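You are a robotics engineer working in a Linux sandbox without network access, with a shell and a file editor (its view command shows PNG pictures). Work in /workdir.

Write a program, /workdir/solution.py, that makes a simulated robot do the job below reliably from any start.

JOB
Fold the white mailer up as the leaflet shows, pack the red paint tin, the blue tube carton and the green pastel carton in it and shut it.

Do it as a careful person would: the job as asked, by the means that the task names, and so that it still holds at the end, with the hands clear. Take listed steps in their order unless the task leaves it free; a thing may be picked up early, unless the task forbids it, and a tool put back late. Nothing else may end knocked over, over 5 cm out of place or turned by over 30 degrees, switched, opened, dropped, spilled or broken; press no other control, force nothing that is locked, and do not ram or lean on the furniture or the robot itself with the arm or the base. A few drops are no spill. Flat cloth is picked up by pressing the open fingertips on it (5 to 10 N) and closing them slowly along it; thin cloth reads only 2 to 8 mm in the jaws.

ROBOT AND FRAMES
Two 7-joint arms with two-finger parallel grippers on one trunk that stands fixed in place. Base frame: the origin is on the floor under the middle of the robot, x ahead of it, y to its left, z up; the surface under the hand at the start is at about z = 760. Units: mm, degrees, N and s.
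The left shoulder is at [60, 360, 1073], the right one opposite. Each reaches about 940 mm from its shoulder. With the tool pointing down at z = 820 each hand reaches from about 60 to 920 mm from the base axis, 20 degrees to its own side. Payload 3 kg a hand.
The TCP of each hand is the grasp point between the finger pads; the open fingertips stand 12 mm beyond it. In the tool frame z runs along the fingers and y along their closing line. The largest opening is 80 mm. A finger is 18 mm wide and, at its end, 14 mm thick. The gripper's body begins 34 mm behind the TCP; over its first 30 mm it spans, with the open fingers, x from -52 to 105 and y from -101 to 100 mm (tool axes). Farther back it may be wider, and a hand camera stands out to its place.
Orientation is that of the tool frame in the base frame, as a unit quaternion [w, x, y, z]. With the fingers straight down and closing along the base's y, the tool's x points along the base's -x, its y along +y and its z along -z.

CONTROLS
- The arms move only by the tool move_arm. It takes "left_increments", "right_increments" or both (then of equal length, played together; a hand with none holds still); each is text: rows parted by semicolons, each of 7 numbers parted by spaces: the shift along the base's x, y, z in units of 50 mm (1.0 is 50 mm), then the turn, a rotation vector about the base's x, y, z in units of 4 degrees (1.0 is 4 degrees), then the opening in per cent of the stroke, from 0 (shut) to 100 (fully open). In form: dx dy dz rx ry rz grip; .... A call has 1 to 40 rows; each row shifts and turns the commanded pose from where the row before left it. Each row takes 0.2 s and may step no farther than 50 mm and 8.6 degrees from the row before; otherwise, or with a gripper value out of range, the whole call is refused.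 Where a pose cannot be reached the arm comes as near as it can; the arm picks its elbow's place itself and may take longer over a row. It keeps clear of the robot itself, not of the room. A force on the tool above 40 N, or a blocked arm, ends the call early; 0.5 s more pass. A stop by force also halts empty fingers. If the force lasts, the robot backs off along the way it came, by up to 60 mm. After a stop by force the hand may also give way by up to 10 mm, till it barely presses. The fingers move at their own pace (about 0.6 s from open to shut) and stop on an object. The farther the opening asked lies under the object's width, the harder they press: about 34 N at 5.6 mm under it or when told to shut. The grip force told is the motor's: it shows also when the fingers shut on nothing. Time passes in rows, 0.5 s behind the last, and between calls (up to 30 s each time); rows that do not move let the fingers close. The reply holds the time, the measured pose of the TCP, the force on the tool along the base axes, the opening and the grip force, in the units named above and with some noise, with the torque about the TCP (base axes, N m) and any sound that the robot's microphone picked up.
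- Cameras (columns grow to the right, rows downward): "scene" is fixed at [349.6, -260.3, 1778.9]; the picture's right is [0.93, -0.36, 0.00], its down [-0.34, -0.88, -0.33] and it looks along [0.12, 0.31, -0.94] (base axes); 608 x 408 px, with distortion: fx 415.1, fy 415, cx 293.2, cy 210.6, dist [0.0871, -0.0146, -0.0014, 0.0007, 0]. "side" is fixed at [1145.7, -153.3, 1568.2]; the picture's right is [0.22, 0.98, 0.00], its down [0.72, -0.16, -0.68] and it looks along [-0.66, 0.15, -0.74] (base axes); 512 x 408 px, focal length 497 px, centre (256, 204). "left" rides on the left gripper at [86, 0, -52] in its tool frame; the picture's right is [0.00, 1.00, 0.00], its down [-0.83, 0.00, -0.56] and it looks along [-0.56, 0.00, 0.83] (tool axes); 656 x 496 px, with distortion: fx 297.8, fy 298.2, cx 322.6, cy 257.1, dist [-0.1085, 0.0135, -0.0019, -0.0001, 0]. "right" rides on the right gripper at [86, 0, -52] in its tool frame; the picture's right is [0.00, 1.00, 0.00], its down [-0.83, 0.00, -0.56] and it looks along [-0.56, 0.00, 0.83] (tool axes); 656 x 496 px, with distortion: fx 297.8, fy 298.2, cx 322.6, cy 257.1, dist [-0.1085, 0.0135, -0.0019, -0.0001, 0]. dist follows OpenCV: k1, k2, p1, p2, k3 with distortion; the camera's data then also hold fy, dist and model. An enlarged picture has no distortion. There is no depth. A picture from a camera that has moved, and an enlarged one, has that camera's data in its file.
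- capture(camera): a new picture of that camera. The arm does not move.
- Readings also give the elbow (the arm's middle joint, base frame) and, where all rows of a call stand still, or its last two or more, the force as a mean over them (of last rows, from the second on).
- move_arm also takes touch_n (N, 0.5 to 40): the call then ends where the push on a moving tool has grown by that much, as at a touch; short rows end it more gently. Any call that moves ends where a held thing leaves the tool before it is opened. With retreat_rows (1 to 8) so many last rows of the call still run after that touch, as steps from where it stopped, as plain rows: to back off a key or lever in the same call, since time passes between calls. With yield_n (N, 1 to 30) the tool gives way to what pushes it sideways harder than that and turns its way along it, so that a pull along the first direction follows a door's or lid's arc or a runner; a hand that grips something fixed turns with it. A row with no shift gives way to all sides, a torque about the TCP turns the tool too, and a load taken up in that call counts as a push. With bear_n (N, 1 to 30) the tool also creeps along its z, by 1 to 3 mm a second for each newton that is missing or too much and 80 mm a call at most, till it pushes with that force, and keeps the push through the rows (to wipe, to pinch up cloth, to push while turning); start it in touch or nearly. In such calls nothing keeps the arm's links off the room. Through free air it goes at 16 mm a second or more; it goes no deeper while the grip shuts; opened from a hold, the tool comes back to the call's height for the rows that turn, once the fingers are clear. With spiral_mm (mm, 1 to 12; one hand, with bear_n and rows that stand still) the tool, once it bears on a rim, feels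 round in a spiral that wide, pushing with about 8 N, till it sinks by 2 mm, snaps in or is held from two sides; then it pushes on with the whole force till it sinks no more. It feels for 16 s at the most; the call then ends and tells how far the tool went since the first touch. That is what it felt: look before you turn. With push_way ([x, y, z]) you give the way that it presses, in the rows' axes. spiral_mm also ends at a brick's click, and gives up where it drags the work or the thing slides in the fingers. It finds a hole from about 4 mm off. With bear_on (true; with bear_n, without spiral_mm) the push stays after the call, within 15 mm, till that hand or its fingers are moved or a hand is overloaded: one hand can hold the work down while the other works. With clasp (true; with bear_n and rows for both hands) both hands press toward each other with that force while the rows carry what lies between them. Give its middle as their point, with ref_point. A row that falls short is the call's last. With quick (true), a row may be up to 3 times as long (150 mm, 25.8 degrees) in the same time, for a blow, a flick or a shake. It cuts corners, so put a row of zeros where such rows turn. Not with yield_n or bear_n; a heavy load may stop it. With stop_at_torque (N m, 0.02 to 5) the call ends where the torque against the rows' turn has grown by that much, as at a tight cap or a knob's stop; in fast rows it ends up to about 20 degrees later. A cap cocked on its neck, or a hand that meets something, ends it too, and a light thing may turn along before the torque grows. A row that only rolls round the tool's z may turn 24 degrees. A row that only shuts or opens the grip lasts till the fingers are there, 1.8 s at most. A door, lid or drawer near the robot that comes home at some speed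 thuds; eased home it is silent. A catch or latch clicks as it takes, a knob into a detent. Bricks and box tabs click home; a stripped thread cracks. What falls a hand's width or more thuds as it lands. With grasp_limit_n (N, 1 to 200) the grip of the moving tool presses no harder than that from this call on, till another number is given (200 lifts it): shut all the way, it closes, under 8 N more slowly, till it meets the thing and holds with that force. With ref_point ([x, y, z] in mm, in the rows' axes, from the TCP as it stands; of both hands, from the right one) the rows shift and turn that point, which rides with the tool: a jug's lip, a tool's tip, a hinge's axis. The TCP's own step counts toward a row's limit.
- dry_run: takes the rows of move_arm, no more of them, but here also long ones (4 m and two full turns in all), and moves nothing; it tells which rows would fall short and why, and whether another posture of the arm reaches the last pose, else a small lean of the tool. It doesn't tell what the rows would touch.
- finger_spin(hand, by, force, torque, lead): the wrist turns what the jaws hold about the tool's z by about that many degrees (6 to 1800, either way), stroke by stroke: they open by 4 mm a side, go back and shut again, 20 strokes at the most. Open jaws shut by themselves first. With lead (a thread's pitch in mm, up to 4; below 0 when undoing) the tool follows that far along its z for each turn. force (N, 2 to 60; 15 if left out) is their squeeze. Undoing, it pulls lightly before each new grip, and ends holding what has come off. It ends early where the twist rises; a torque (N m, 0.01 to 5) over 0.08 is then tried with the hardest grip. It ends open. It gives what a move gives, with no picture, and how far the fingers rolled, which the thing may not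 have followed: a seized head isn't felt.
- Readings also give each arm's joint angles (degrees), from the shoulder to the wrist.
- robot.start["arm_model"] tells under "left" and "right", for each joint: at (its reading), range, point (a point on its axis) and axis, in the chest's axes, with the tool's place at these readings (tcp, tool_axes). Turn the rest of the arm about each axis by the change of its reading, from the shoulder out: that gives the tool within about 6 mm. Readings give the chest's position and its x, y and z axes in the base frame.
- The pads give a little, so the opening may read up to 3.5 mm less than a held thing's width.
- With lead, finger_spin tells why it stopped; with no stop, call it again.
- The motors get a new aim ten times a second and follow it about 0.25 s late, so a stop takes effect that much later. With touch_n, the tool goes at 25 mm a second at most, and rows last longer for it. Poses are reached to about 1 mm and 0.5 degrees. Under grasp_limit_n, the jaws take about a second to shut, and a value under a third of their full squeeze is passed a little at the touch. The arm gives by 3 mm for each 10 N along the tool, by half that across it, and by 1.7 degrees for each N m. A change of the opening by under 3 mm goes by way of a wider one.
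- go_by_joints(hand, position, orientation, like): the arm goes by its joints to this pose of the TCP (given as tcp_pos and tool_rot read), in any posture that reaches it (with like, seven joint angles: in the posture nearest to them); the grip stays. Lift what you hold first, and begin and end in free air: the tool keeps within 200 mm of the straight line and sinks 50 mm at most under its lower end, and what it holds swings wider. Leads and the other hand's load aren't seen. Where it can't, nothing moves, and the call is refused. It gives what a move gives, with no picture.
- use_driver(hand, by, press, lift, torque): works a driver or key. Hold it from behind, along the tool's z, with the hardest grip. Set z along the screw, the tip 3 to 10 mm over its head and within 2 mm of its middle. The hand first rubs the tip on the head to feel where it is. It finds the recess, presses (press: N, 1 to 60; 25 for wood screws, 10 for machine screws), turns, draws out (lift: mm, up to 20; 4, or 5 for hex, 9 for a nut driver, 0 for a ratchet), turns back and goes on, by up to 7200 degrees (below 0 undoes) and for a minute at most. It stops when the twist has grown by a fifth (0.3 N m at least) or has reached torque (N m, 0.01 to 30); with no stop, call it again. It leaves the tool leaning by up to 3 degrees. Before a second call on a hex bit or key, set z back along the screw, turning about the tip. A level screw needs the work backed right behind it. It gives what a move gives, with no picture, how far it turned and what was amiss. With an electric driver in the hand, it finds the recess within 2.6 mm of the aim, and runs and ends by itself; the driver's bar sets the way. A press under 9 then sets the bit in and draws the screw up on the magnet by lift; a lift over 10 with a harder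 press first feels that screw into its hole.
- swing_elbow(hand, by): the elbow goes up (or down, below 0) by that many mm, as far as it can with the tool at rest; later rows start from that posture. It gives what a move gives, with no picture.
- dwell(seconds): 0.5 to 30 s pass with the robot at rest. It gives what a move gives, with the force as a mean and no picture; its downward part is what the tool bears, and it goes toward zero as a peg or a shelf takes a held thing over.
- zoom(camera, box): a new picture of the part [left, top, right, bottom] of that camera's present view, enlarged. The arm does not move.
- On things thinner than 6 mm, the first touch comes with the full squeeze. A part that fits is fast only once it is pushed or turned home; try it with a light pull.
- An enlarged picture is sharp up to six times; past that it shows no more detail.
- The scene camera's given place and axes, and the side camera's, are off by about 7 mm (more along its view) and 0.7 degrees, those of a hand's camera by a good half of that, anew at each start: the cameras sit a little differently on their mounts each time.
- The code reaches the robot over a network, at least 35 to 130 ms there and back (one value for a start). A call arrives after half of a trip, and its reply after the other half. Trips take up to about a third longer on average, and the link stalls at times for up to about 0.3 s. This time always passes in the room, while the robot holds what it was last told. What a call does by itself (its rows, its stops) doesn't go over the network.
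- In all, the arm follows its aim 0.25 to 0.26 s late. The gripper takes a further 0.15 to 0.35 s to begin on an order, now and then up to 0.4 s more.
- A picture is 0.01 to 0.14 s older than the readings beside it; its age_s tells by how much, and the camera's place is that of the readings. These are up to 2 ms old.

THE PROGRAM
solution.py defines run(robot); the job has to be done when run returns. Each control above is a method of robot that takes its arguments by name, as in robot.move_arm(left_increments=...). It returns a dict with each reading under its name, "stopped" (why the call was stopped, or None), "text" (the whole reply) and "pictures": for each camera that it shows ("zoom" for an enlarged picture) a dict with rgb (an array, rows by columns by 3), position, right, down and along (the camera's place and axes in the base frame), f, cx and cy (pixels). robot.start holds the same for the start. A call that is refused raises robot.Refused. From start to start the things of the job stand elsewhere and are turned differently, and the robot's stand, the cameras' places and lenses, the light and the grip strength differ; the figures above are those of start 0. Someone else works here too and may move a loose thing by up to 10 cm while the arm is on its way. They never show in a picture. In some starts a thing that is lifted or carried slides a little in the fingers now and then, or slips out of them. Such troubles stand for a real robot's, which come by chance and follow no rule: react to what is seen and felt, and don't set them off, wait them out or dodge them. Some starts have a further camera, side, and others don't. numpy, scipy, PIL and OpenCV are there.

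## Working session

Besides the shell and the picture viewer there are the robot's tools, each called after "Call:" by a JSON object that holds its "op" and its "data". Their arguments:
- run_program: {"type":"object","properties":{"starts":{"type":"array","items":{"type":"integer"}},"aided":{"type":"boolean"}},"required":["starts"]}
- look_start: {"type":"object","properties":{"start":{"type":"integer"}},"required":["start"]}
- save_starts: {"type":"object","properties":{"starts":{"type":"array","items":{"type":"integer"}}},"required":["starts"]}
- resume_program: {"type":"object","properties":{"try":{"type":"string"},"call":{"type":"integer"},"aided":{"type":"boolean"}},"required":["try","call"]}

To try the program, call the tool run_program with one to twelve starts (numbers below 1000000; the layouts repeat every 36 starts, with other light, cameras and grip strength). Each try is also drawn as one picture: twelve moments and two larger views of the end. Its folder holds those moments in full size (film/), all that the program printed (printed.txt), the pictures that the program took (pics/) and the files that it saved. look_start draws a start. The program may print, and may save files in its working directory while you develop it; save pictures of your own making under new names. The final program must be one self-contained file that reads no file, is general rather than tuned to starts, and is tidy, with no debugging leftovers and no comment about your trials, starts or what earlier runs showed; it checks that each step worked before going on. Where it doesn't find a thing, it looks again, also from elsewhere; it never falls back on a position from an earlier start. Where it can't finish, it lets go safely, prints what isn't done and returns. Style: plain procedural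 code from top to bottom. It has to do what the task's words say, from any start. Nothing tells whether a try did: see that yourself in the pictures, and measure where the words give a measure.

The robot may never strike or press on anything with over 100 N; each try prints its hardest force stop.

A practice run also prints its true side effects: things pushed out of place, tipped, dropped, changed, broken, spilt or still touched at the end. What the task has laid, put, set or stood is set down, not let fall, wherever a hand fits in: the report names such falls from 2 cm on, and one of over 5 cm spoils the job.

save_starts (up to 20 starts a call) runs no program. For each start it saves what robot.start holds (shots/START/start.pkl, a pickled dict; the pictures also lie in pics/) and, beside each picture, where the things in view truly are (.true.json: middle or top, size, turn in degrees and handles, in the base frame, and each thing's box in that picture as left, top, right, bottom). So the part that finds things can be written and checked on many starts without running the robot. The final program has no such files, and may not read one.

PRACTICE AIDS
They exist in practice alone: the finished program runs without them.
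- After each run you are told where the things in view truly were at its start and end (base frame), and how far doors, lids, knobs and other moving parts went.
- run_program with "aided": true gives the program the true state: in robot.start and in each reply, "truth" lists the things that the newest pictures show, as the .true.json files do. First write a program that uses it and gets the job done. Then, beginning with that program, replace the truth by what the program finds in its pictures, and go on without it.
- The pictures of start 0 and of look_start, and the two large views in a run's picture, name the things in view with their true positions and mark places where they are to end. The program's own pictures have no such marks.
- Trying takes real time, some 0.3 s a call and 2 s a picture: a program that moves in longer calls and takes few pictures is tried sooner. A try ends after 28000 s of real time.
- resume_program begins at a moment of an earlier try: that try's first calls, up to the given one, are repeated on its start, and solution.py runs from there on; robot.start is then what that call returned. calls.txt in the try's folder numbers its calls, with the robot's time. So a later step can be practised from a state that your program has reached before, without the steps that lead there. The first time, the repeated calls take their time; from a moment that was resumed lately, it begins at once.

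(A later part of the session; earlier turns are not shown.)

Call:
{"op": "run_program", "data": {"starts": [37,72,49,44,147,52,58,64,42,46,57,70], "aided": true}}

```text
start 37: the program ran to its end; ended at 983 s after 523 calls; force stops 2, the hardest at 40 N; side effects: none; picture: runs/046_start37/film.png
truly, at the start (base frame, mm): white mailer middle [452.0, 85.0, 762.0], turned -53.0 degrees; red paint tin middle [479.0, 394.0, 769.0], turned 157.0 degrees; white mailer inside top [455.0, 87.0, 764.0], turned -53.0 degrees; blue tube carton middle [404.0, -209.0, 768.0], turned -29.0 degrees; green pastel carton middle [550.0, -384.0, 768.0], turned 176.0 degrees; white mailer tuck flap middle [647.0, 232.0, 764.0], turned to -0.0 degrees (shut 90.0, open 0.0); white mailer left lid wing middle [525.0, 264.0, 763.0], turned to -0.0 degrees (shut 90.0, open 0.0); white mailer lid middle [584.0, 185.0, 763.0], turned to -0.0 degrees (shut 90.0, open 0.0); white mailer left back ear middle [452.0, 221.0, 762.0], turned to 0.0 degrees (shut 90.0, open 0.0); white mailer back wall middle [519.0, 135.0, 763.0], turned to 0.0 degrees (shut 90.0, open 0.0); white mailer right lid wing middle [644.0, 106.0, 764.0], turned to 0.0 degrees (shut 90.0, open 0.0); white mailer right back ear middle [583.0, 48.0, 763.0], turned to 0.0 degrees (shut 90.0, open 0.0); white mailer left outer wall middle [381.0, 179.0, 762.0], turned to 0.0 degrees (shut 90.0, open 0.0); white mailer left wall top middle [361.0, 205.0, 762.0], turned to 0.0 degrees (shut 90.0, open 0.0); white mailer right front ear middle [452.0, -51.0, 762.0], turned to -0.0 degrees (shut 90.0, open 0.0); white mailer left inner wall middle [342.0, 231.0, 762.0], turned to 0.0 degrees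 (shut 90.0, open 0.0)
truly, at the end (base frame, mm): white mailer middle [556.0, 75.0, 763.0], turned -90.0 degrees; red paint tin middle [565.0, 75.0, 773.0], turned 90.0 degrees; white mailer inside top [560.0, 75.0, 764.0], turned -90.0 degrees; blue tube carton middle [568.0, 73.0, 791.0], turned 90.0 degrees; green pastel carton middle [568.0, 75.0, 808.0], turned -90.0 degrees; white mailer right wall top middle [554.0, -10.0, 822.0], turned to 88.0 degrees (shut 90.0, open 0.0); white mailer left wall top middle [555.0, 160.0, 822.0], turned to 90.1 degrees (shut 90.0, open 0.0); white mailer right outer wall middle [555.0, -13.0, 792.0], turned to 89.5 degrees (shut 90.0, open 0.0); white mailer right front ear middle [524.0, -10.0, 790.0], turned to 89.5 degrees (shut 90.0, open 0.0); white mailer right inner wall middle [555.0, -6.0, 793.0], turned to 91.3 degrees (shut 90.0, open 0.0); white mailer right lid wing middle [556.0, 1.0, 798.0], turned to 96.5 degrees (shut 90.0, open 0.0); white mailer left outer wall middle [555.0, 164.0, 792.0], turned to 89.5 degrees (shut 90.0, open 0.0); white mailer right back ear middle [585.0, -10.0, 791.0], turned to 89.5 degrees (shut 90.0, open 0.0); white mailer left front ear middle [525.0, 160.0, 790.0], turned to 89.5 degrees (shut 90.0, open 0.0); white mailer left inner wall middle [555.0, 157.0, 793.0], turned to 89.2 degrees (shut 90.0, open 0.0); white mailer left lid wing middle [556.0, 150.0, 798.0], turned to 96.5 degrees (shut 90.0, open 0.0)
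truly, parts that move: white mailer tuck flap turns from 90 (shut) to 0 (open) degrees: -0 at the start, -0.2 to 123.4 on the way, 88.4 at the end; white mailer left lid wing turns from 90 (shut) to 0 (open) degrees: -0 at the start, -0 to 164.3 on the way, 96.5 at the end; white mailer lid turns from 90 (shut) to 0 (open) degrees: -0 at the start, -75.5 to 91.2 on the way, 91.1 at the end; white mailer left back ear turns from 90 (shut) to 0 (open) degrees: 0 at the start, -30.1 to 161.3 on the way, 89.5 at the end; white mailer back wall turns from 90 (shut) to 0 (open) degrees: 0 at the start, 0 to 148.8 on the way, 91.3 at the end; white mailer right lid wing turns from 90 (shut) to 0 (open) degrees: 0 at the start, 0 to 162.4 on the way, 96.5 at the end; white mailer right back ear turns from 90 (shut) to 0 (open) degrees: 0 at the start, -30.1 to 166 on the way, 89.5 at the end; white mailer left outer wall turns from 90 (shut) to 0 (open) degrees: 0 at the start, -0.6 to 90.5 on the way, 89.5 at the end
Trying to shut the lid: stopped in row 7 (right hand): the force on the tool passed its limit at 40 N (the readings are from after the stop); the commanded pose is now the measured one
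The mailer is folded, packed and shut.

start 72: the program ran to its end; ended at 1002 s after 519 calls; force stops 1, the hardest at 40 N; side effects: none; picture: runs/046_start72/film.png
truly, at the start (base frame, mm): white mailer middle [513.0, 66.0, 762.0], turned -82.0 degrees; red paint tin middle [487.0, 376.0, 769.0], turned -70.0 degrees; white mailer inside top [517.0, 67.0, 764.0], turned -82.0 degrees; blue tube carton middle [555.0, -341.0, 768.0], turned -64.0 degrees; green pastel carton middle [587.0, -187.0, 768.0], turned -100.0 degrees; white mailer left inner wall middle [487.0, 247.0, 762.0], turned to -0.0 degrees (shut 90.0, open 0.0); white mailer left wall top middle [492.0, 216.0, 762.0], turned to -0.0 degrees (shut 90.0, open 0.0); white mailer left back ear middle [579.0, 185.0, 763.0], turned to 0.0 degrees (shut 90.0, open 0.0); white mailer left outer wall middle [497.0, 183.0, 762.0], turned to -0.0 degrees (shut 90.0, open 0.0); watercolour set lid middle [784.0, -325.0, 779.0], turned to -0.0 degrees (shut 0.0, open 184.0); white mailer left lid wing middle [664.0, 187.0, 764.0], turned to 0.0 degrees (shut 90.0, open 0.0); white mailer left front ear middle [417.0, 162.0, 762.0], turned to 0.0 degrees (shut 90.0, open 0.0); white mailer right inner wall middle [539.0, -115.0, 763.0], turned to -0.0 degrees (shut 90.0, open 0.0); pocket watercolour set middle [785.0, -325.0, 768.0], turned -86.0 degrees; empty half pan middle [745.0, -435.0, 767.0], turned -108.0 degrees; white mailer right wall top middle [535.0, -83.0, 763.0], turned to -0.0 degrees (shut 90.0, open 0.0)
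truly, at the end (base frame, mm): white mailer middle [599.0, 80.0, 761.0], turned -91.0 degrees; red paint tin middle [611.0, 81.0, 772.0], turned -91.0 degrees; white mailer inside top [603.0, 80.0, 763.0], turned -91.0 degrees; blue tube carton middle [611.0, 80.0, 789.0], turned 88.0 degrees; white mailer right wall top middle [598.0, -6.0, 821.0], turned to 87.7 degrees (shut 90.0, open 0.0); white mailer left wall top middle [601.0, 165.0, 821.0], turned to 88.4 degrees (shut 90.0, open 0.0); white mailer right front ear middle [567.0, -5.0, 790.0], turned to 89.5 degrees (shut 90.0, open 0.0); white mailer left front ear middle [571.0, 165.0, 790.0], turned to 89.7 degrees (shut 90.0, open 0.0); white mailer right outer wall middle [598.0, -9.0, 791.0], turned to 89.5 degrees (shut 90.0, open 0.0); white mailer left outer wall middle [601.0, 168.0, 791.0], turned to 89.5 degrees (shut 90.0, open 0.0); white mailer right inner wall middle [598.0, -2.0, 792.0], turned to 91.6 degrees (shut 90.0, open 0.0); white mailer right lid wing middle [598.0, 5.0, 797.0], turned to 96.2 degrees (shut 90.0, open 0.0); white mailer left inner wall middle [601.0, 161.0, 792.0], turned to 90.9 degrees (shut 90.0, open 0.0); white mailer left lid wing middle [602.0, 154.0, 797.0], turned to 96.1 degrees (shut 90.0, open 0.0); white mailer right back ear middle [627.0, -6.0, 789.0], turned to 89.5 degrees (shut 90.0, open 0.0); white mailer left back ear middle [631.0, 164.0, 789.0], turned to 89.7 degrees (shut 90.0, open 0.0)
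truly, parts that move: white mailer left inner wall turns from 90 (shut) to 0 (open) degrees: -0 at the start, -0 to 104 on the way, 90.9 at the end; white mailer left wall top turns from 90 (shut) to 0 (open) degrees: -0 at the start, -0.6 to 98.5 on the way, 88.4 at the end; white mailer left back ear turns from 90 (shut) to 0 (open) degrees: 0 at the start, -27.8 to 159.7 on the way, 89.7 at the end; white mailer left outer wall turns from 90 (shut) to 0 (open) degrees: -0 at the start, -0.9 to 90.5 on the way, 89.5 at the end; watercolour set lid turns from 0 (shut) to 184 (open) degrees: -0 at the start, -0 to -0 on the way, -0 at the end; white mailer left lid wing turns from 90 (shut) to 0 (open) degrees: 0 at the start, 0 to 162.2 on the way, 96.1 at the end; white mailer left front ear turns from 90 (shut) to 0 (open) degrees: 0 at the start, -5.3 to 159.6 on the way, 89.7 at the end; white mailer right inner wall turns from 90 (shut) to 0 (open) degrees: -0 at the start, -0 to 110.1 on the way, 91.6 at the end
Trying to shut the lid: stopped in row 7 (right hand): the force on the tool passed its limit at 40 N (the readings are from after the stop); the commanded pose is now the measured one
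The mailer is folded, packed and shut.

start 49: the program ran to its end; ended at 1136 s after 604 calls; force stops 0; side effects: none; picture: runs/046_start49/film.png
truly, at the start (base frame, mm): white mailer middle [730.0, -18.0, 763.0], turned 100.0 degrees; red paint tin middle [555.0, 280.0, 769.0], turned -167.0 degrees; white mailer inside top [726.0, -19.0, 765.0], turned 100.0 degrees; blue tube carton middle [652.0, -274.0, 768.0], turned 170.0 degrees; green pastel carton middle [707.0, -358.0, 768.0], turned -3.0 degrees; white mailer right lid wing middle [550.0, 51.0, 762.0], turned to -0.0 degrees (shut 90.0, open 0.0); white mailer left lid wing middle [583.0, -144.0, 762.0], turned to -0.0 degrees (shut 90.0, open 0.0); white mailer right back ear middle [631.0, 75.0, 762.0], turned to -0.0 degrees (shut 90.0, open 0.0); white mailer tuck flap middle [490.0, -60.0, 762.0], turned to 0.0 degrees (shut 90.0, open 0.0); white mailer right inner wall middle [699.0, 162.0, 763.0], turned to -0.0 degrees (shut 90.0, open 0.0); white mailer right wall top middle [704.0, 130.0, 763.0], turned to -0.0 degrees (shut 90.0, open 0.0); white mailer lid middle [567.0, -46.0, 762.0], turned to 0.2 degrees (shut 90.0, open 0.0); white mailer right outer wall middle [710.0, 98.0, 763.0], turned to -0.0 degrees (shut 90.0, open 0.0); white mailer left back ear middle [668.0, -139.0, 763.0], turned to 0.0 degrees (shut 90.0, open 0.0); white mailer back wall middle [648.0, -32.0, 763.0], turned to 0.0 degrees (shut 90.0, open 0.0); white mailer right front ear middle [793.0, 103.0, 764.0], turned to -0.0 degrees (shut 90.0, open 0.0)
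truly, at the end (base frame, mm): white mailer middle [587.0, 74.0, 761.0], turned -98.0 degrees; red paint tin middle [597.0, 72.0, 772.0], turned 81.0 degrees; white mailer inside top [591.0, 73.0, 763.0], turned -98.0 degrees; blue tube carton middle [596.0, 71.0, 789.0], turned -99.0 degrees; green pastel carton middle [597.0, 72.0, 806.0], turned 81.0 degrees; white mailer right wall top middle [575.0, -11.0, 821.0], turned to 88.3 degrees (shut 90.0, open 0.0); white mailer left wall top middle [599.0, 158.0, 820.0], turned to 94.8 degrees (shut 90.0, open 0.0); white mailer right outer wall middle [574.0, -14.0, 791.0], turned to 89.5 degrees (shut 90.0, open 0.0); white mailer right front ear middle [545.0, -6.0, 790.0], turned to 89.5 degrees (shut 90.0, open 0.0); white mailer right inner wall middle [575.0, -7.0, 792.0], turned to 91.0 degrees (shut 90.0, open 0.0); white mailer right lid wing middle [577.0, 0.0, 797.0], turned to 96.6 degrees (shut 90.0, open 0.0); white mailer right back ear middle [604.0, -15.0, 789.0], turned to 89.5 degrees (shut 90.0, open 0.0); white mailer left front ear middle [569.0, 162.0, 790.0], turned to 89.5 degrees (shut 90.0, open 0.0); white mailer left outer wall middle [599.0, 161.0, 791.0], turned to 89.6 degrees (shut 90.0, open 0.0); white mailer left inner wall middle [598.0, 154.0, 791.0], turned to 84.5 degrees (shut 90.0, open 0.0); white mailer left lid wing middle [598.0, 147.0, 797.0], turned to 97.6 degrees (shut 90.0, open 0.0)
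truly, parts that move: white mailer right lid wing turns from 90 (shut) to 0 (open) degrees: -0 at the start, -0 to 163 on the way, 96.6 at the end; white mailer left lid wing turns from 90 (shut) to 0 (open) degrees: -0 at the start, -0.1 to 164.3 on the way, 97.6 at the end; white mailer right back ear turns from 90 (shut) to 0 (open) degrees: -0 at the start, -27.8 to 156.4 on the way, 89.5 at the end; white mailer tuck flap turns from 90 (shut) to 0 (open) degrees: 0 at the start, -0.2 to 115.7 on the way, 87.9 at the end; white mailer right inner wall turns from 90 (shut) to 0 (open) degrees: -0 at the start, -0 to 109.3 on the way, 91 at the end; white mailer right wall top turns from 90 (shut) to 0 (open) degrees: -0 at the start, -1.5 to 98.2 on the way, 88.3 at the end; white mailer lid turns from 90 (shut) to 0 (open) degrees: 0.2 at the start, -76.8 to 91.6 on the way, 91.6 at the end; white mailer right outer wall turns from 90 (shut) to 0 (open) degrees: -0 at the start, -0.5 to 90.4 on the way, 89.5 at the end
The mailer is folded, packed and shut.

start 44: the program ran to its end; ended at 944 s after 479 calls; force stops 0; side effects: none; picture: runs/046_start44/film.png
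truly, at the start (base frame, mm): white mailer middle [648.0, -182.0, 763.0], turned -30.0 degrees; red paint tin middle [651.0, 191.0, 769.0], turned -37.0 degrees; white mailer inside top [650.0, -178.0, 764.0], turned -30.0 degrees; blue tube carton middle [531.0, -390.0, 768.0], turned -176.0 degrees; green pastel carton middle [672.0, -416.0, 768.0], turned 103.0 degrees; white mailer front wall middle [606.0, -254.0, 762.0], turned to 0.0 degrees (shut 90.0, open 0.0); white mailer left lid wing middle [645.0, 11.0, 763.0], turned to -0.0 degrees (shut 90.0, open 0.0); white mailer right front ear middle [701.0, -307.0, 763.0], turned to -0.0 degrees (shut 90.0, open 0.0); white mailer tuck flap middle [769.0, 29.0, 764.0], turned to 0.0 degrees (shut 90.0, open 0.0); white mailer left front ear middle [513.0, -199.0, 762.0], turned to 0.2 degrees (shut 90.0, open 0.0); white mailer lid middle [730.0, -38.0, 763.0], turned to -0.0 degrees (shut 90.0, open 0.0); white mailer left back ear middle [595.0, -56.0, 762.0], turned to 0.0 degrees (shut 90.0, open 0.0); white mailer right outer wall middle [750.0, -241.0, 763.0], turned to 0.0 degrees (shut 90.0, open 0.0); white mailer back wall middle [689.0, -109.0, 763.0], turned to -0.0 degrees (shut 90.0, open 0.0); white mailer right wall top middle [778.0, -257.0, 764.0], turned to -0.0 degrees (shut 90.0, open 0.0); white mailer left outer wall middle [545.0, -123.0, 762.0], turned to 0.2 degrees (shut 90.0, open 0.0)
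truly, at the end (base frame, mm): white mailer middle [616.0, 84.0, 761.0], turned -88.0 degrees; red paint tin middle [629.0, 87.0, 772.0], turned -89.0 degrees; white mailer inside top [620.0, 84.0, 763.0], turned -88.0 degrees; blue tube carton middle [629.0, 83.0, 789.0], turned -87.0 degrees; green pastel carton middle [629.0, 87.0, 806.0], turned 93.0 degrees; white mailer left wall top middle [613.0, 169.0, 821.0], turned to 87.7 degrees (shut 90.0, open 0.0); white mailer right wall top middle [619.0, -1.0, 821.0], turned to 87.9 degrees (shut 90.0, open 0.0); white mailer left front ear middle [583.0, 168.0, 790.0], turned to 89.5 degrees (shut 90.0, open 0.0); white mailer left outer wall middle [613.0, 172.0, 791.0], turned to 89.5 degrees (shut 90.0, open 0.0); white mailer right front ear middle [588.0, -2.0, 790.0], turned to 89.5 degrees (shut 90.0, open 0.0); white mailer left inner wall middle [614.0, 165.0, 792.0], turned to 91.6 degrees (shut 90.0, open 0.0); white mailer left lid wing middle [614.0, 158.0, 797.0], turned to 96.1 degrees (shut 90.0, open 0.0); white mailer right outer wall middle [619.0, -5.0, 791.0], turned to 89.5 degrees (shut 90.0, open 0.0); white mailer right inner wall middle [618.0, 2.0, 792.0], turned to 91.4 degrees (shut 90.0, open 0.0); white mailer left back ear middle [643.0, 170.0, 789.0], turned to 89.5 degrees (shut 90.0, open 0.0); white mailer right lid wing middle [619.0, 9.0, 797.0], turned to 96.2 degrees (shut 90.0, open 0.0)
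truly, parts that move: white mailer front wall turns from 90 (shut) to 0 (open) degrees: 0 at the start, 0 to 140 on the way, 89.1 at the end; white mailer left lid wing turns from 90 (shut) to 0 (open) degrees: -0 at the start, -1.2 to 162 on the way, 96.1 at the end; white mailer right front ear turns from 90 (shut) to 0 (open) degrees: -0 at the start, -10.7 to 158.5 on the way, 89.5 at the end; white mailer tuck flap turns from 90 (shut) to 0 (open) degrees: 0 at the start, 0 to 121.2 on the way, 88.4 at the end; white mailer left front ear turns from 90 (shut) to 0 (open) degrees: 0.2 at the start, -10.7 to 159 on the way, 89.5 at the end; white mailer lid turns from 90 (shut) to 0 (open) degrees: -0 at the start, -75.9 to 91.2 on the way, 91.2 at the end; white mailer left back ear turns from 90 (shut) to 0 (open) degrees: 0 at the start, -27.8 to 157.4 on the way, 89.5 at the end; white mailer right outer wall turns from 90 (shut) to 0 (open) degrees: 0 at the start, -4.1 to 90.5 on the way, 89.5 at the end
The mailer is folded, packed and shut.

start 147: the program ran to its end; ended at 1045 s after 517 calls; force stops 0; side effects: none; picture: runs/046_start147/film.png
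truly, at the start (base frame, mm): white mailer middle [639.0, 137.0, 763.0], turned 167.0 degrees; red paint tin middle [583.0, 538.0, 769.0], turned 55.0 degrees; white mailer inside top [638.0, 133.0, 764.0], turned 167.0 degrees; blue tube carton middle [557.0, -332.0, 768.0], turned 46.0 degrees; green pastel carton middle [642.0, -192.0, 768.0], turned 151.0 degrees; white mailer right front ear middle [552.0, 242.0, 762.0], turned to -0.0 degrees (shut 90.0, open 0.0); white mailer right wall top middle [492.0, 172.0, 762.0], turned to 0.1 degrees (shut 90.0, open 0.0); white mailer right inner wall middle [461.0, 179.0, 762.0], turned to 0.1 degrees (shut 90.0, open 0.0); white mailer right outer wall middle [524.0, 164.0, 762.0], turned to 0.2 degrees (shut 90.0, open 0.0); white mailer tuck flap middle [583.0, -100.0, 762.0], turned to -0.0 degrees (shut 90.0, open 0.0); white mailer right back ear middle [515.0, 82.0, 762.0], turned to 0.0 degrees (shut 90.0, open 0.0); white mailer lid middle [601.0, -24.0, 763.0], turned to -0.0 degrees (shut 90.0, open 0.0); white mailer right lid wing middle [505.0, -2.0, 762.0], turned to 0.1 degrees (shut 90.0, open 0.0); white mailer front wall middle [658.0, 218.0, 763.0], turned to 0.0 degrees (shut 90.0, open 0.0); white mailer left lid wing middle [697.0, -47.0, 763.0], turned to 0.0 degrees (shut 90.0, open 0.0); white mailer back wall middle [620.0, 55.0, 763.0], turned to -0.0 degrees (shut 90.0, open 0.0)
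truly, at the end (base frame, mm): white mailer middle [602.0, 82.0, 761.0], turned -93.0 degrees; red paint tin middle [612.0, 83.0, 772.0], turned 86.0 degrees; white mailer inside top [606.0, 82.0, 763.0], turned -93.0 degrees; blue tube carton middle [613.0, 83.0, 789.0], turned 87.0 degrees; green pastel carton middle [612.0, 83.0, 806.0], turned -94.0 degrees; white mailer left wall top middle [606.0, 167.0, 821.0], turned to 88.7 degrees (shut 90.0, open 0.0); white mailer right wall top middle [598.0, -3.0, 821.0], turned to 87.8 degrees (shut 90.0, open 0.0); white mailer left front ear middle [575.0, 169.0, 790.0], turned to 89.5 degrees (shut 90.0, open 0.0); white mailer right front ear middle [568.0, -1.0, 790.0], turned to 89.5 degrees (shut 90.0, open 0.0); white mailer left outer wall middle [606.0, 171.0, 791.0], turned to 89.5 degrees (shut 90.0, open 0.0); white mailer right outer wall middle [598.0, -6.0, 791.0], turned to 89.5 degrees (shut 90.0, open 0.0); white mailer left inner wall middle [606.0, 164.0, 792.0], turned to 90.6 degrees (shut 90.0, open 0.0); white mailer left lid wing middle [606.0, 157.0, 797.0], turned to 96.3 degrees (shut 90.0, open 0.0); white mailer right inner wall middle [598.0, 1.0, 792.0], turned to 91.5 degrees (shut 90.0, open 0.0); white mailer right lid wing middle [599.0, 8.0, 797.0], turned to 96.3 degrees (shut 90.0, open 0.0); white mailer right back ear middle [628.0, -4.0, 789.0], turned to 89.5 degrees (shut 90.0, open 0.0)
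truly, parts that move: white mailer right front ear turns from 90 (shut) to 0 (open) degrees: -0 at the start, -9.9 to 161.4 on the way, 89.5 at the end; white mailer right wall top turns from 90 (shut) to 0 (open) degrees: 0.1 at the start, 0.1 to 98.3 on the way, 87.8 at the end; white mailer right inner wall turns from 90 (shut) to 0 (open) degrees: 0.1 at the start, 0 to 109.8 on the way, 91.5 at the end; white mailer right outer wall turns from 90 (shut) to 0 (open) degrees: 0.2 at the start, -0.5 to 90.5 on the way, 89.5 at the end; white mailer tuck flap turns from 90 (shut) to 0 (open) degrees: -0 at the start, -0.1 to 118.3 on the way, 88.4 at the end; white mailer right back ear turns from 90 (shut) to 0 (open) degrees: 0 at the start, -41.3 to 166.6 on the way, 89.5 at the end; white mailer lid turns from 90 (shut) to 0 (open) degrees: -0 at the start, -77.6 to 91.2 on the way, 91.2 at the end; white mailer right lid wing turns from 90 (shut) to 0 (open) degrees: 0.1 at the start, -0 to 163.4 on the way, 96.3 at the end
The mailer is folded, packed and shut.

start 52: the program ran to its end; ended at 953 s after 481 calls; force stops 0; side effects: none; picture: runs/046_start52/film.png
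truly, at the start (base frame, mm): white mailer middle [546.0, 57.0, 763.0], turned -31.0 degrees; red paint tin middle [416.0, 517.0, 769.0], turned -173.0 degrees; white mailer inside top [548.0, 61.0, 764.0], turned -31.0 degrees; blue tube carton middle [552.0, -134.0, 768.0], turned -24.0 degrees; green pastel carton middle [426.0, -140.0, 768.0], turned 103.0 degrees; white mailer left lid wing middle [548.0, 250.0, 763.0], turned to -0.0 degrees (shut 90.0, open 0.0); white mailer tuck flap middle [673.0, 265.0, 764.0], turned to -0.0 degrees (shut 90.0, open 0.0); white mailer lid middle [632.0, 199.0, 764.0], turned to -0.0 degrees (shut 90.0, open 0.0); white mailer right front ear middle [596.0, -69.0, 763.0], turned to 0.0 degrees (shut 90.0, open 0.0); white mailer left back ear middle [496.0, 184.0, 763.0], turned to 0.0 degrees (shut 90.0, open 0.0); white mailer front wall middle [502.0, -14.0, 763.0], turned to -0.0 degrees (shut 90.0, open 0.0); white mailer back wall middle [589.0, 129.0, 763.0], turned to -0.0 degrees (shut 90.0, open 0.0); white mailer left front ear middle [410.0, 44.0, 762.0], turned to 0.0 degrees (shut 90.0, open 0.0); white mailer right outer wall middle [646.0, -4.0, 764.0], turned to -0.0 degrees (shut 90.0, open 0.0); white mailer right lid wing middle [716.0, 148.0, 764.0], turned to -0.0 degrees (shut 90.0, open 0.0); white mailer right wall top middle [674.0, -21.0, 764.0], turned to -0.0 degrees (shut 90.0, open 0.0)
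truly, at the end (base frame, mm): white mailer middle [542.0, 67.0, 761.0], turned -93.0 degrees; red paint tin middle [554.0, 68.0, 772.0], turned 88.0 degrees; white mailer inside top [546.0, 67.0, 763.0], turned -93.0 degrees; blue tube carton middle [553.0, 67.0, 789.0], turned 88.0 degrees; green pastel carton middle [555.0, 67.0, 806.0], turned 87.0 degrees; white mailer right wall top middle [538.0, -18.0, 821.0], turned to 87.9 degrees (shut 90.0, open 0.0); white mailer right outer wall middle [537.0, -21.0, 791.0], turned to 89.5 degrees (shut 90.0, open 0.0); white mailer left wall top middle [547.0, 153.0, 821.0], turned to 89.8 degrees (shut 90.0, open 0.0); white mailer right inner wall middle [538.0, -14.0, 792.0], turned to 91.4 degrees (shut 90.0, open 0.0); white mailer right back ear middle [567.0, -19.0, 789.0], turned to 89.5 degrees (shut 90.0, open 0.0); white mailer right lid wing middle [539.0, -7.0, 797.0], turned to 95.6 degrees (shut 90.0, open 0.0); white mailer right front ear middle [507.0, -16.0, 790.0], turned to 89.5 degrees (shut 90.0, open 0.0); white mailer left outer wall middle [547.0, 156.0, 791.0], turned to 89.5 degrees (shut 90.0, open 0.0); white mailer left front ear middle [516.0, 154.0, 790.0], turned to 89.5 degrees (shut 90.0, open 0.0); white mailer left inner wall middle [546.0, 149.0, 792.0], turned to 89.5 degrees (shut 90.0, open 0.0); white mailer left lid wing middle [547.0, 141.0, 797.0], turned to 98.0 degrees (shut 90.0, open 0.0)
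truly, parts that move: white mailer left lid wing turns from 90 (shut) to 0 (open) degrees: -0 at the start, -0.6 to 164.9 on the way, 98 at the end; white mailer tuck flap turns from 90 (shut) to 0 (open) degrees: -0 at the start, -0 to 116.3 on the way, 88.4 at the end; white mailer lid turns from 90 (shut) to 0 (open) degrees: -0 at the start, -77.8 to 91.2 on the way, 91.2 at the end; white mailer right front ear turns from 90 (shut) to 0 (open) degrees: 0 at the start, -12.5 to 152.2 on the way, 89.5 at the end; white mailer left back ear turns from 90 (shut) to 0 (open) degrees: 0 at the start, -29.1 to 160.9 on the way, 89.6 at the end; white mailer front wall turns from 90 (shut) to 0 (open) degrees: -0 at the start, -0 to 140.9 on the way, 89.1 at the end; white mailer back wall turns from 90 (shut) to 0 (open) degrees: -0 at the start, -0.7 to 148.5 on the way, 91.3 at the end; white mailer left front ear turns from 90 (shut) to 0 (open) degrees: 0 at the start, -12.5 to 154.2 on the way, 89.5 at the end
The mailer is folded, packed and shut.

start 58: the program ran to its end; ended at 969 s after 493 calls; force stops 0; side effects: none; picture: runs/046_start58/film.png
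truly, at the start (base frame, mm): white mailer middle [541.0, 84.0, 762.0], turned -102.0 degrees; red paint tin middle [608.0, 398.0, 769.0], turned -53.0 degrees; white mailer inside top [545.0, 83.0, 764.0], turned -102.0 degrees; blue tube carton middle [503.0, -311.0, 768.0], turned -47.0 degrees; green pastel carton middle [633.0, -176.0, 768.0], turned 174.0 degrees; white mailer right inner wall middle [502.0, -95.0, 762.0], turned to -0.0 degrees (shut 90.0, open 0.0); white mailer right wall top middle [509.0, -63.0, 762.0], turned to -0.0 degrees (shut 90.0, open 0.0); white mailer right back ear middle [598.0, -39.0, 763.0], turned to -0.0 degrees (shut 90.0, open 0.0); white mailer right outer wall middle [516.0, -31.0, 762.0], turned to -0.0 degrees (shut 90.0, open 0.0); white mailer right lid wing middle [682.0, -47.0, 763.0], turned to 0.0 degrees (shut 90.0, open 0.0); white mailer left front ear middle [484.0, 208.0, 762.0], turned to -0.0 degrees (shut 90.0, open 0.0); white mailer left outer wall middle [566.0, 200.0, 762.0], turned to -0.0 degrees (shut 90.0, open 0.0); white mailer left wall top middle [573.0, 232.0, 763.0], turned to -0.0 degrees (shut 90.0, open 0.0); white mailer right front ear middle [438.0, -5.0, 762.0], turned to 0.0 degrees (shut 90.0, open 0.0); white mailer left inner wall middle [580.0, 263.0, 763.0], turned to -0.0 degrees (shut 90.0, open 0.0); white mailer front wall middle [460.0, 102.0, 762.0], turned to 0.0 degrees (shut 90.0, open 0.0)
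truly, at the end (base frame, mm): white mailer middle [589.0, 80.0, 761.0], turned -91.0 degrees; red paint tin middle [601.0, 84.0, 772.0], turned -92.0 degrees; white mailer inside top [593.0, 80.0, 763.0], turned -91.0 degrees; blue tube carton middle [602.0, 85.0, 789.0], turned 89.0 degrees; green pastel carton middle [601.0, 82.0, 806.0], turned -91.0 degrees; white mailer right wall top middle [588.0, -5.0, 821.0], turned to 87.2 degrees (shut 90.0, open 0.0); white mailer left wall top middle [591.0, 165.0, 821.0], turned to 88.6 degrees (shut 90.0, open 0.0); white mailer left front ear middle [560.0, 166.0, 790.0], turned to 89.5 degrees (shut 90.0, open 0.0); white mailer right front ear middle [557.0, -4.0, 790.0], turned to 89.5 degrees (shut 90.0, open 0.0); white mailer right outer wall middle [588.0, -8.0, 791.0], turned to 89.5 degrees (shut 90.0, open 0.0); white mailer left outer wall middle [591.0, 169.0, 791.0], turned to 89.5 degrees (shut 90.0, open 0.0); white mailer right inner wall middle [588.0, -1.0, 792.0], turned to 92.1 degrees (shut 90.0, open 0.0); white mailer left inner wall middle [591.0, 162.0, 792.0], turned to 90.7 degrees (shut 90.0, open 0.0); white mailer right lid wing middle [589.0, 6.0, 797.0], turned to 96.6 degrees (shut 90.0, open 0.0); white mailer left lid wing middle [591.0, 155.0, 797.0], turned to 96.6 degrees (shut 90.0, open 0.0); white mailer right back ear middle [618.0, -5.0, 789.0], turned to 89.5 degrees (shut 90.0, open 0.0)
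truly, parts that move: white mailer right inner wall turns from 90 (shut) to 0 (open) degrees: -0 at the start, -0 to 111.2 on the way, 92.1 at the end; white mailer right wall top turns from 90 (shut) to 0 (open) degrees: -0 at the start, -0.1 to 98.7 on the way, 87.2 at the end; white mailer right back ear turns from 90 (shut) to 0 (open) degrees: -0 at the start, -31.1 to 161.3 on the way, 89.5 at the end; white mailer right outer wall turns from 90 (shut) to 0 (open) degrees: -0 at the start, -0.1 to 90.4 on the way, 89.5 at the end; white mailer right lid wing turns from 90 (shut) to 0 (open) degrees: 0 at the start, -0.1 to 164.1 on the way, 96.6 at the end; white mailer left front ear turns from 90 (shut) to 0 (open) degrees: -0 at the start, -6.8 to 162.4 on the way, 89.5 at the end; white mailer left outer wall turns from 90 (shut) to 0 (open) degrees: -0 at the start, -0.5 to 90.5 on the way, 89.5 at the end; white mailer left wall top turns from 90 (shut) to 0 (open) degrees: -0 at the start, -0.7 to 98.5 on the way, 88.6 at the end
The mailer is folded, packed and shut.

start 64: the program ran to its end; ended at 1106 s after 576 calls; force stops 0; side effects: none; picture: runs/046_start64/film.png
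truly, at the start (base frame, mm): white mailer middle [595.0, 13.0, 763.0], turned 47.0 degrees; red paint tin middle [583.0, 303.0, 769.0], turned -57.0 degrees; white mailer inside top [592.0, 16.0, 764.0], turned 47.0 degrees; blue tube carton middle [517.0, -254.0, 768.0], turned 87.0 degrees; green pastel carton middle [620.0, -414.0, 768.0], turned 124.0 degrees; white mailer right lid wing middle [539.0, 198.0, 763.0], turned to -0.0 degrees (shut 90.0, open 0.0); white mailer lid middle [473.0, 125.0, 762.0], turned to 0.1 degrees (shut 90.0, open 0.0); white mailer tuck flap middle [416.0, 178.0, 762.0], turned to 0.0 degrees (shut 90.0, open 0.0); white mailer right back ear middle [608.0, 149.0, 763.0], turned to -0.0 degrees (shut 90.0, open 0.0); white mailer back wall middle [533.0, 70.0, 763.0], turned to 0.0 degrees (shut 90.0, open 0.0); white mailer left lid wing middle [406.0, 53.0, 762.0], turned to 0.1 degrees (shut 90.0, open 0.0); white mailer right outer wall middle [675.0, 100.0, 764.0], turned to -0.0 degrees (shut 90.0, open 0.0); white mailer right wall top middle [697.0, 124.0, 764.0], turned to -0.0 degrees (shut 90.0, open 0.0); white mailer right inner wall middle [719.0, 148.0, 764.0], turned to -0.0 degrees (shut 90.0, open 0.0); watercolour set lid middle [785.0, -425.0, 779.0], turned to -0.0 degrees (shut 0.0, open 184.0); white mailer left front ear middle [582.0, -122.0, 763.0], turned to -0.0 degrees (shut 90.0, open 0.0)
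truly, at the end (base frame, mm): white mailer middle [605.0, 76.0, 763.0], turned -90.0 degrees; red paint tin middle [616.0, 75.0, 773.0], turned -91.0 degrees; white mailer inside top [608.0, 76.0, 764.0], turned -90.0 degrees; blue tube carton middle [615.0, 73.0, 791.0], turned 90.0 degrees; green pastel carton middle [617.0, 72.0, 808.0], turned 90.0 degrees; white mailer right wall top middle [603.0, -10.0, 822.0], turned to 88.4 degrees (shut 90.0, open 0.0); white mailer left wall top middle [604.0, 161.0, 822.0], turned to 88.1 degrees (shut 90.0, open 0.0); white mailer right front ear middle [573.0, -9.0, 790.0], turned to 89.5 degrees (shut 90.0, open 0.0); white mailer right outer wall middle [604.0, -13.0, 792.0], turned to 89.5 degrees (shut 90.0, open 0.0); white mailer left front ear middle [574.0, 161.0, 790.0], turned to 89.5 degrees (shut 90.0, open 0.0); white mailer right inner wall middle [604.0, -6.0, 793.0], turned to 90.9 degrees (shut 90.0, open 0.0); white mailer right lid wing middle [604.0, 1.0, 798.0], turned to 95.7 degrees (shut 90.0, open 0.0); white mailer left outer wall middle [604.0, 164.0, 792.0], turned to 89.5 degrees (shut 90.0, open 0.0); white mailer left inner wall middle [604.0, 157.0, 793.0], turned to 91.2 degrees (shut 90.0, open 0.0); white mailer left lid wing middle [605.0, 151.0, 798.0], turned to 94.3 degrees (shut 90.0, open 0.0); white mailer right back ear middle [633.0, -10.0, 791.0], turned to 89.5 degrees (shut 90.0, open 0.0)
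truly, parts that move: white mailer right lid wing turns from 90 (shut) to 0 (open) degrees: -0 at the start, -0.1 to 163.4 on the way, 95.7 at the end; white mailer lid turns from 90 (shut) to 0 (open) degrees: 0.1 at the start, -80 to 91.2 on the way, 91.2 at the end; white mailer tuck flap turns from 90 (shut) to 0 (open) degrees: 0 at the start, 0 to 124.3 on the way, 88.4 at the end; white mailer right back ear turns from 90 (shut) to 0 (open) degrees: -0 at the start, -30.1 to 166.1 on the way, 89.5 at the end; white mailer back wall turns from 90 (shut) to 0 (open) degrees: 0 at the start, -0.2 to 148.7 on the way, 91.3 at the end; white mailer left lid wing turns from 90 (shut) to 0 (open) degrees: 0.1 at the start, -0 to 163.7 on the way, 94.3 at the end; white mailer right outer wall turns from 90 (shut) to 0 (open) degrees: -0 at the start, -2.4 to 90.5 on the way, 89.5 at the end; white mailer right wall top turns from 90 (shut) to 0 (open) degrees: -0 at the start, -0.1 to 98.5 on the way, 88.4 at the end
Packing the red paint tin: what the hand held slipped out
The mailer is folded, packed and shut.

start 42: the program ran to its end; ended at 907 s after 475 calls; force stops 0; side effects: none; picture: runs/046_start42/film.png
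truly, at the start (base frame, mm): white mailer middle [576.0, -128.0, 762.0], turned -113.0 degrees; red paint tin middle [617.0, 226.0, 769.0], turned 160.0 degrees; white mailer inside top [580.0, -129.0, 764.0], turned -113.0 degrees; blue tube carton middle [648.0, -376.0, 768.0], turned 116.0 degrees; green pastel carton middle [635.0, -499.0, 768.0], turned 14.0 degrees; white mailer left inner wall middle [648.0, 41.0, 763.0], turned to -0.0 degrees (shut 90.0, open 0.0); white mailer left wall top middle [635.0, 11.0, 763.0], turned to -0.0 degrees (shut 90.0, open 0.0); white mailer left outer wall middle [622.0, -19.0, 762.0], turned to -0.0 degrees (shut 90.0, open 0.0); white mailer left back ear middle [694.0, -60.0, 763.0], turned to 0.0 degrees (shut 90.0, open 0.0); white mailer left front ear middle [543.0, 5.0, 762.0], turned to -0.0 degrees (shut 90.0, open 0.0); white mailer left lid wing middle [767.0, -102.0, 764.0], turned to 0.1 degrees (shut 90.0, open 0.0); white mailer back wall middle [653.0, -161.0, 763.0], turned to 0.0 degrees (shut 90.0, open 0.0); white mailer lid middle [728.0, -193.0, 763.0], turned to -0.0 degrees (shut 90.0, open 0.0); white mailer front wall middle [499.0, -95.0, 762.0], turned to 0.0 degrees (shut 90.0, open 0.0); white mailer tuck flap middle [800.0, -224.0, 764.0], turned to -0.0 degrees (shut 90.0, open 0.0); white mailer right inner wall middle [504.0, -296.0, 762.0], turned to 0.0 degrees (shut 90.0, open 0.0)
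truly, at the end (base frame, mm): white mailer middle [588.0, 82.0, 761.0], turned -91.0 degrees; red paint tin middle [597.0, 83.0, 772.0], turned 88.0 degrees; white mailer inside top [592.0, 82.0, 763.0], turned -91.0 degrees; blue tube carton middle [597.0, 86.0, 789.0], turned -92.0 degrees; green pastel carton middle [598.0, 84.0, 806.0], turned 89.0 degrees; white mailer left wall top middle [591.0, 167.0, 821.0], turned to 90.4 degrees (shut 90.0, open 0.0); white mailer right wall top middle [586.0, -4.0, 821.0], turned to 88.0 degrees (shut 90.0, open 0.0); white mailer left front ear middle [560.0, 167.0, 790.0], turned to 89.7 degrees (shut 90.0, open 0.0); white mailer left outer wall middle [591.0, 170.0, 791.0], turned to 89.5 degrees (shut 90.0, open 0.0); white mailer right front ear middle [556.0, -3.0, 790.0], turned to 89.5 degrees (shut 90.0, open 0.0); white mailer right outer wall middle [586.0, -7.0, 791.0], turned to 89.5 degrees (shut 90.0, open 0.0); white mailer left inner wall middle [591.0, 163.0, 791.0], turned to 88.9 degrees (shut 90.0, open 0.0); white mailer left lid wing middle [591.0, 157.0, 797.0], turned to 95.6 degrees (shut 90.0, open 0.0); white mailer right inner wall middle [586.0, 0.0, 792.0], turned to 91.3 degrees (shut 90.0, open 0.0); white mailer right lid wing middle [587.0, 6.0, 797.0], turned to 94.0 degrees (shut 90.0, open 0.0); white mailer right back ear middle [616.0, -4.0, 789.0], turned to 89.5 degrees (shut 90.0, open 0.0)
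truly, parts that move: white mailer left inner wall turns from 90 (shut) to 0 (open) degrees: -0 at the start, -0 to 103.3 on the way, 88.9 at the end; white mailer left wall top turns from 90 (shut) to 0 (open) degrees: -0 at the start, -0.6 to 98.9 on the way, 90.4 at the end; white mailer left outer wall turns from 90 (shut) to 0 (open) degrees: -0 at the start, -1 to 90.5 on the way, 89.5 at the end; white mailer left back ear turns from 90 (shut) to 0 (open) degrees: 0 at the start, -37.3 to 159.4 on the way, 89.7 at the end; white mailer left front ear turns from 90 (shut) to 0 (open) degrees: -0 at the start, -12.4 to 160.5 on the way, 89.7 at the end; white mailer left lid wing turns from 90 (shut) to 0 (open) degrees: 0.1 at the start, 0.1 to 162.6 on the way, 95.6 at the end; white mailer back wall turns from 90 (shut) to 0 (open) degrees: 0 at the start, 0 to 150.2 on the way, 91.3 at the end; white mailer lid turns from 90 (shut) to 0 (open) degrees: -0 at the start, -75.3 to 91.2 on the way, 91.2 at the end
The mailer is folded, packed and shut.

start 46: the program ran to its end; ended at 939 s after 501 calls; force stops 0; side effects: none; picture: runs/046_start46/film.png
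truly, at the start (base frame, mm): white mailer middle [526.0, 62.0, 762.0], turned -95.0 degrees; red paint tin middle [585.0, 387.0, 769.0], turned 145.0 degrees; white mailer inside top [530.0, 61.0, 764.0], turned -95.0 degrees; blue tube carton middle [496.0, -300.0, 768.0], turned -87.0 degrees; green pastel carton middle [593.0, -251.0, 768.0], turned 107.0 degrees; white mailer left inner wall middle [543.0, 244.0, 763.0], turned to -0.0 degrees (shut 90.0, open 0.0); white mailer left wall top middle [540.0, 212.0, 762.0], turned to -0.0 degrees (shut 90.0, open 0.0); white mailer left outer wall middle [537.0, 179.0, 762.0], turned to -0.0 degrees (shut 90.0, open 0.0); white mailer left back ear middle [618.0, 162.0, 763.0], turned to 0.0 degrees (shut 90.0, open 0.0); watercolour set lid middle [784.0, -325.0, 779.0], turned to -0.0 degrees (shut 0.0, open 184.0); white mailer right inner wall middle [508.0, -121.0, 762.0], turned to -0.0 degrees (shut 90.0, open 0.0); white mailer left front ear middle [454.0, 178.0, 762.0], turned to -0.0 degrees (shut 90.0, open 0.0); pocket watercolour set middle [785.0, -325.0, 768.0], turned -86.0 degrees; white mailer left lid wing middle [700.0, 144.0, 764.0], turned to 0.0 degrees (shut 90.0, open 0.0); white mailer right wall top middle [511.0, -89.0, 762.0], turned to -0.0 degrees (shut 90.0, open 0.0); white mailer right back ear middle [597.0, -54.0, 763.0], turned to -0.0 degrees (shut 90.0, open 0.0)
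truly, at the end (base frame, mm): white mailer middle [605.0, 76.0, 763.0], turned -92.0 degrees; red paint tin middle [616.0, 78.0, 773.0], turned 88.0 degrees; white mailer inside top [609.0, 75.0, 764.0], turned -92.0 degrees; blue tube carton middle [615.0, 73.0, 791.0], turned -93.0 degrees; green pastel carton middle [615.0, 73.0, 808.0], turned 88.0 degrees; white mailer right wall top middle [600.0, -10.0, 822.0], turned to 88.1 degrees (shut 90.0, open 0.0); white mailer left wall top middle [607.0, 161.0, 821.0], turned to 92.9 degrees (shut 90.0, open 0.0); white mailer right front ear middle [570.0, -8.0, 790.0], turned to 89.5 degrees (shut 90.0, open 0.0); white mailer right outer wall middle [601.0, -13.0, 792.0], turned to 89.5 degrees (shut 90.0, open 0.0); white mailer left front ear middle [577.0, 162.0, 791.0], turned to 89.5 degrees (shut 90.0, open 0.0); white mailer right inner wall middle [601.0, -6.0, 793.0], turned to 91.2 degrees (shut 90.0, open 0.0); white mailer right lid wing middle [602.0, 0.0, 798.0], turned to 94.0 degrees (shut 90.0, open 0.0); white mailer left outer wall middle [607.0, 164.0, 792.0], turned to 89.5 degrees (shut 90.0, open 0.0); white mailer right back ear middle [631.0, -11.0, 791.0], turned to 89.5 degrees (shut 90.0, open 0.0); white mailer left inner wall middle [607.0, 157.0, 792.0], turned to 86.4 degrees (shut 90.0, open 0.0); white mailer left lid wing middle [607.0, 151.0, 798.0], turned to 94.7 degrees (shut 90.0, open 0.0)
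truly, parts that move: white mailer left inner wall turns from 90 (shut) to 0 (open) degrees: -0 at the start, -0 to 102.6 on the way, 86.4 at the end; white mailer left wall top turns from 90 (shut) to 0 (open) degrees: -0 at the start, -0.6 to 98.8 on the way, 92.9 at the end; white mailer left outer wall turns from 90 (shut) to 0 (open) degrees: -0 at the start, -0.9 to 90.5 on the way, 89.5 at the end; white mailer left back ear turns from 90 (shut) to 0 (open) degrees: 0 at the start, -32.9 to 159 on the way, 89.5 at the end; watercolour set lid turns from 0 (shut) to 184 (open) degrees: -0 at the start, -0 to -0 on the way, -0 at the end; white mailer right inner wall turns from 90 (shut) to 0 (open) degrees: -0 at the start, -0 to 109.9 on the way, 91.2 at the end; white mailer left front ear turns from 90 (shut) to 0 (open) degrees: -0 at the start, -8.4 to 158.3 on the way, 89.5 at the end; white mailer left lid wing turns from 90 (shut) to 0 (open) degrees: 0 at the start, 0 to 163.8 on the way, 94.7 at the end
The mailer is folded, packed and shut.

start 57: the program ran to its end; ended at 959 s after 493 calls; force stops 0; side effects: none; picture: runs/046_start57/film.png
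truly, at the start (base frame, mm): white mailer middle [630.0, 137.0, 762.0], turned -82.0 degrees; red paint tin middle [561.0, 492.0, 769.0], turned 27.0 degrees; white mailer inside top [634.0, 138.0, 764.0], turned -82.0 degrees; blue tube carton middle [582.0, -132.0, 768.0], turned -21.0 degrees; green pastel carton middle [696.0, -219.0, 768.0], turned 56.0 degrees; white mailer right inner wall middle [655.0, -44.0, 762.0], turned to -0.0 degrees (shut 90.0, open 0.0); white mailer right wall top middle [650.0, -12.0, 762.0], turned to -0.0 degrees (shut 90.0, open 0.0); white mailer left front ear middle [534.0, 234.0, 762.0], turned to -0.0 degrees (shut 90.0, open 0.0); white mailer left inner wall middle [605.0, 319.0, 762.0], turned to -0.0 degrees (shut 90.0, open 0.0); white mailer left wall top middle [609.0, 287.0, 762.0], turned to -0.0 degrees (shut 90.0, open 0.0); white mailer right front ear middle [563.0, 19.0, 762.0], turned to -0.0 degrees (shut 90.0, open 0.0); white mailer left outer wall middle [614.0, 254.0, 762.0], turned to -0.1 degrees (shut 90.0, open 0.0); white mailer right outer wall middle [646.0, 21.0, 763.0], turned to -0.1 degrees (shut 90.0, open 0.0); white mailer front wall middle [547.0, 126.0, 762.0], turned to 0.0 degrees (shut 90.0, open 0.0); white mailer left back ear middle [696.0, 256.0, 763.0], turned to 0.0 degrees (shut 90.0, open 0.0); white mailer right back ear middle [726.0, 41.0, 763.0], turned to -0.0 degrees (shut 90.0, open 0.0)
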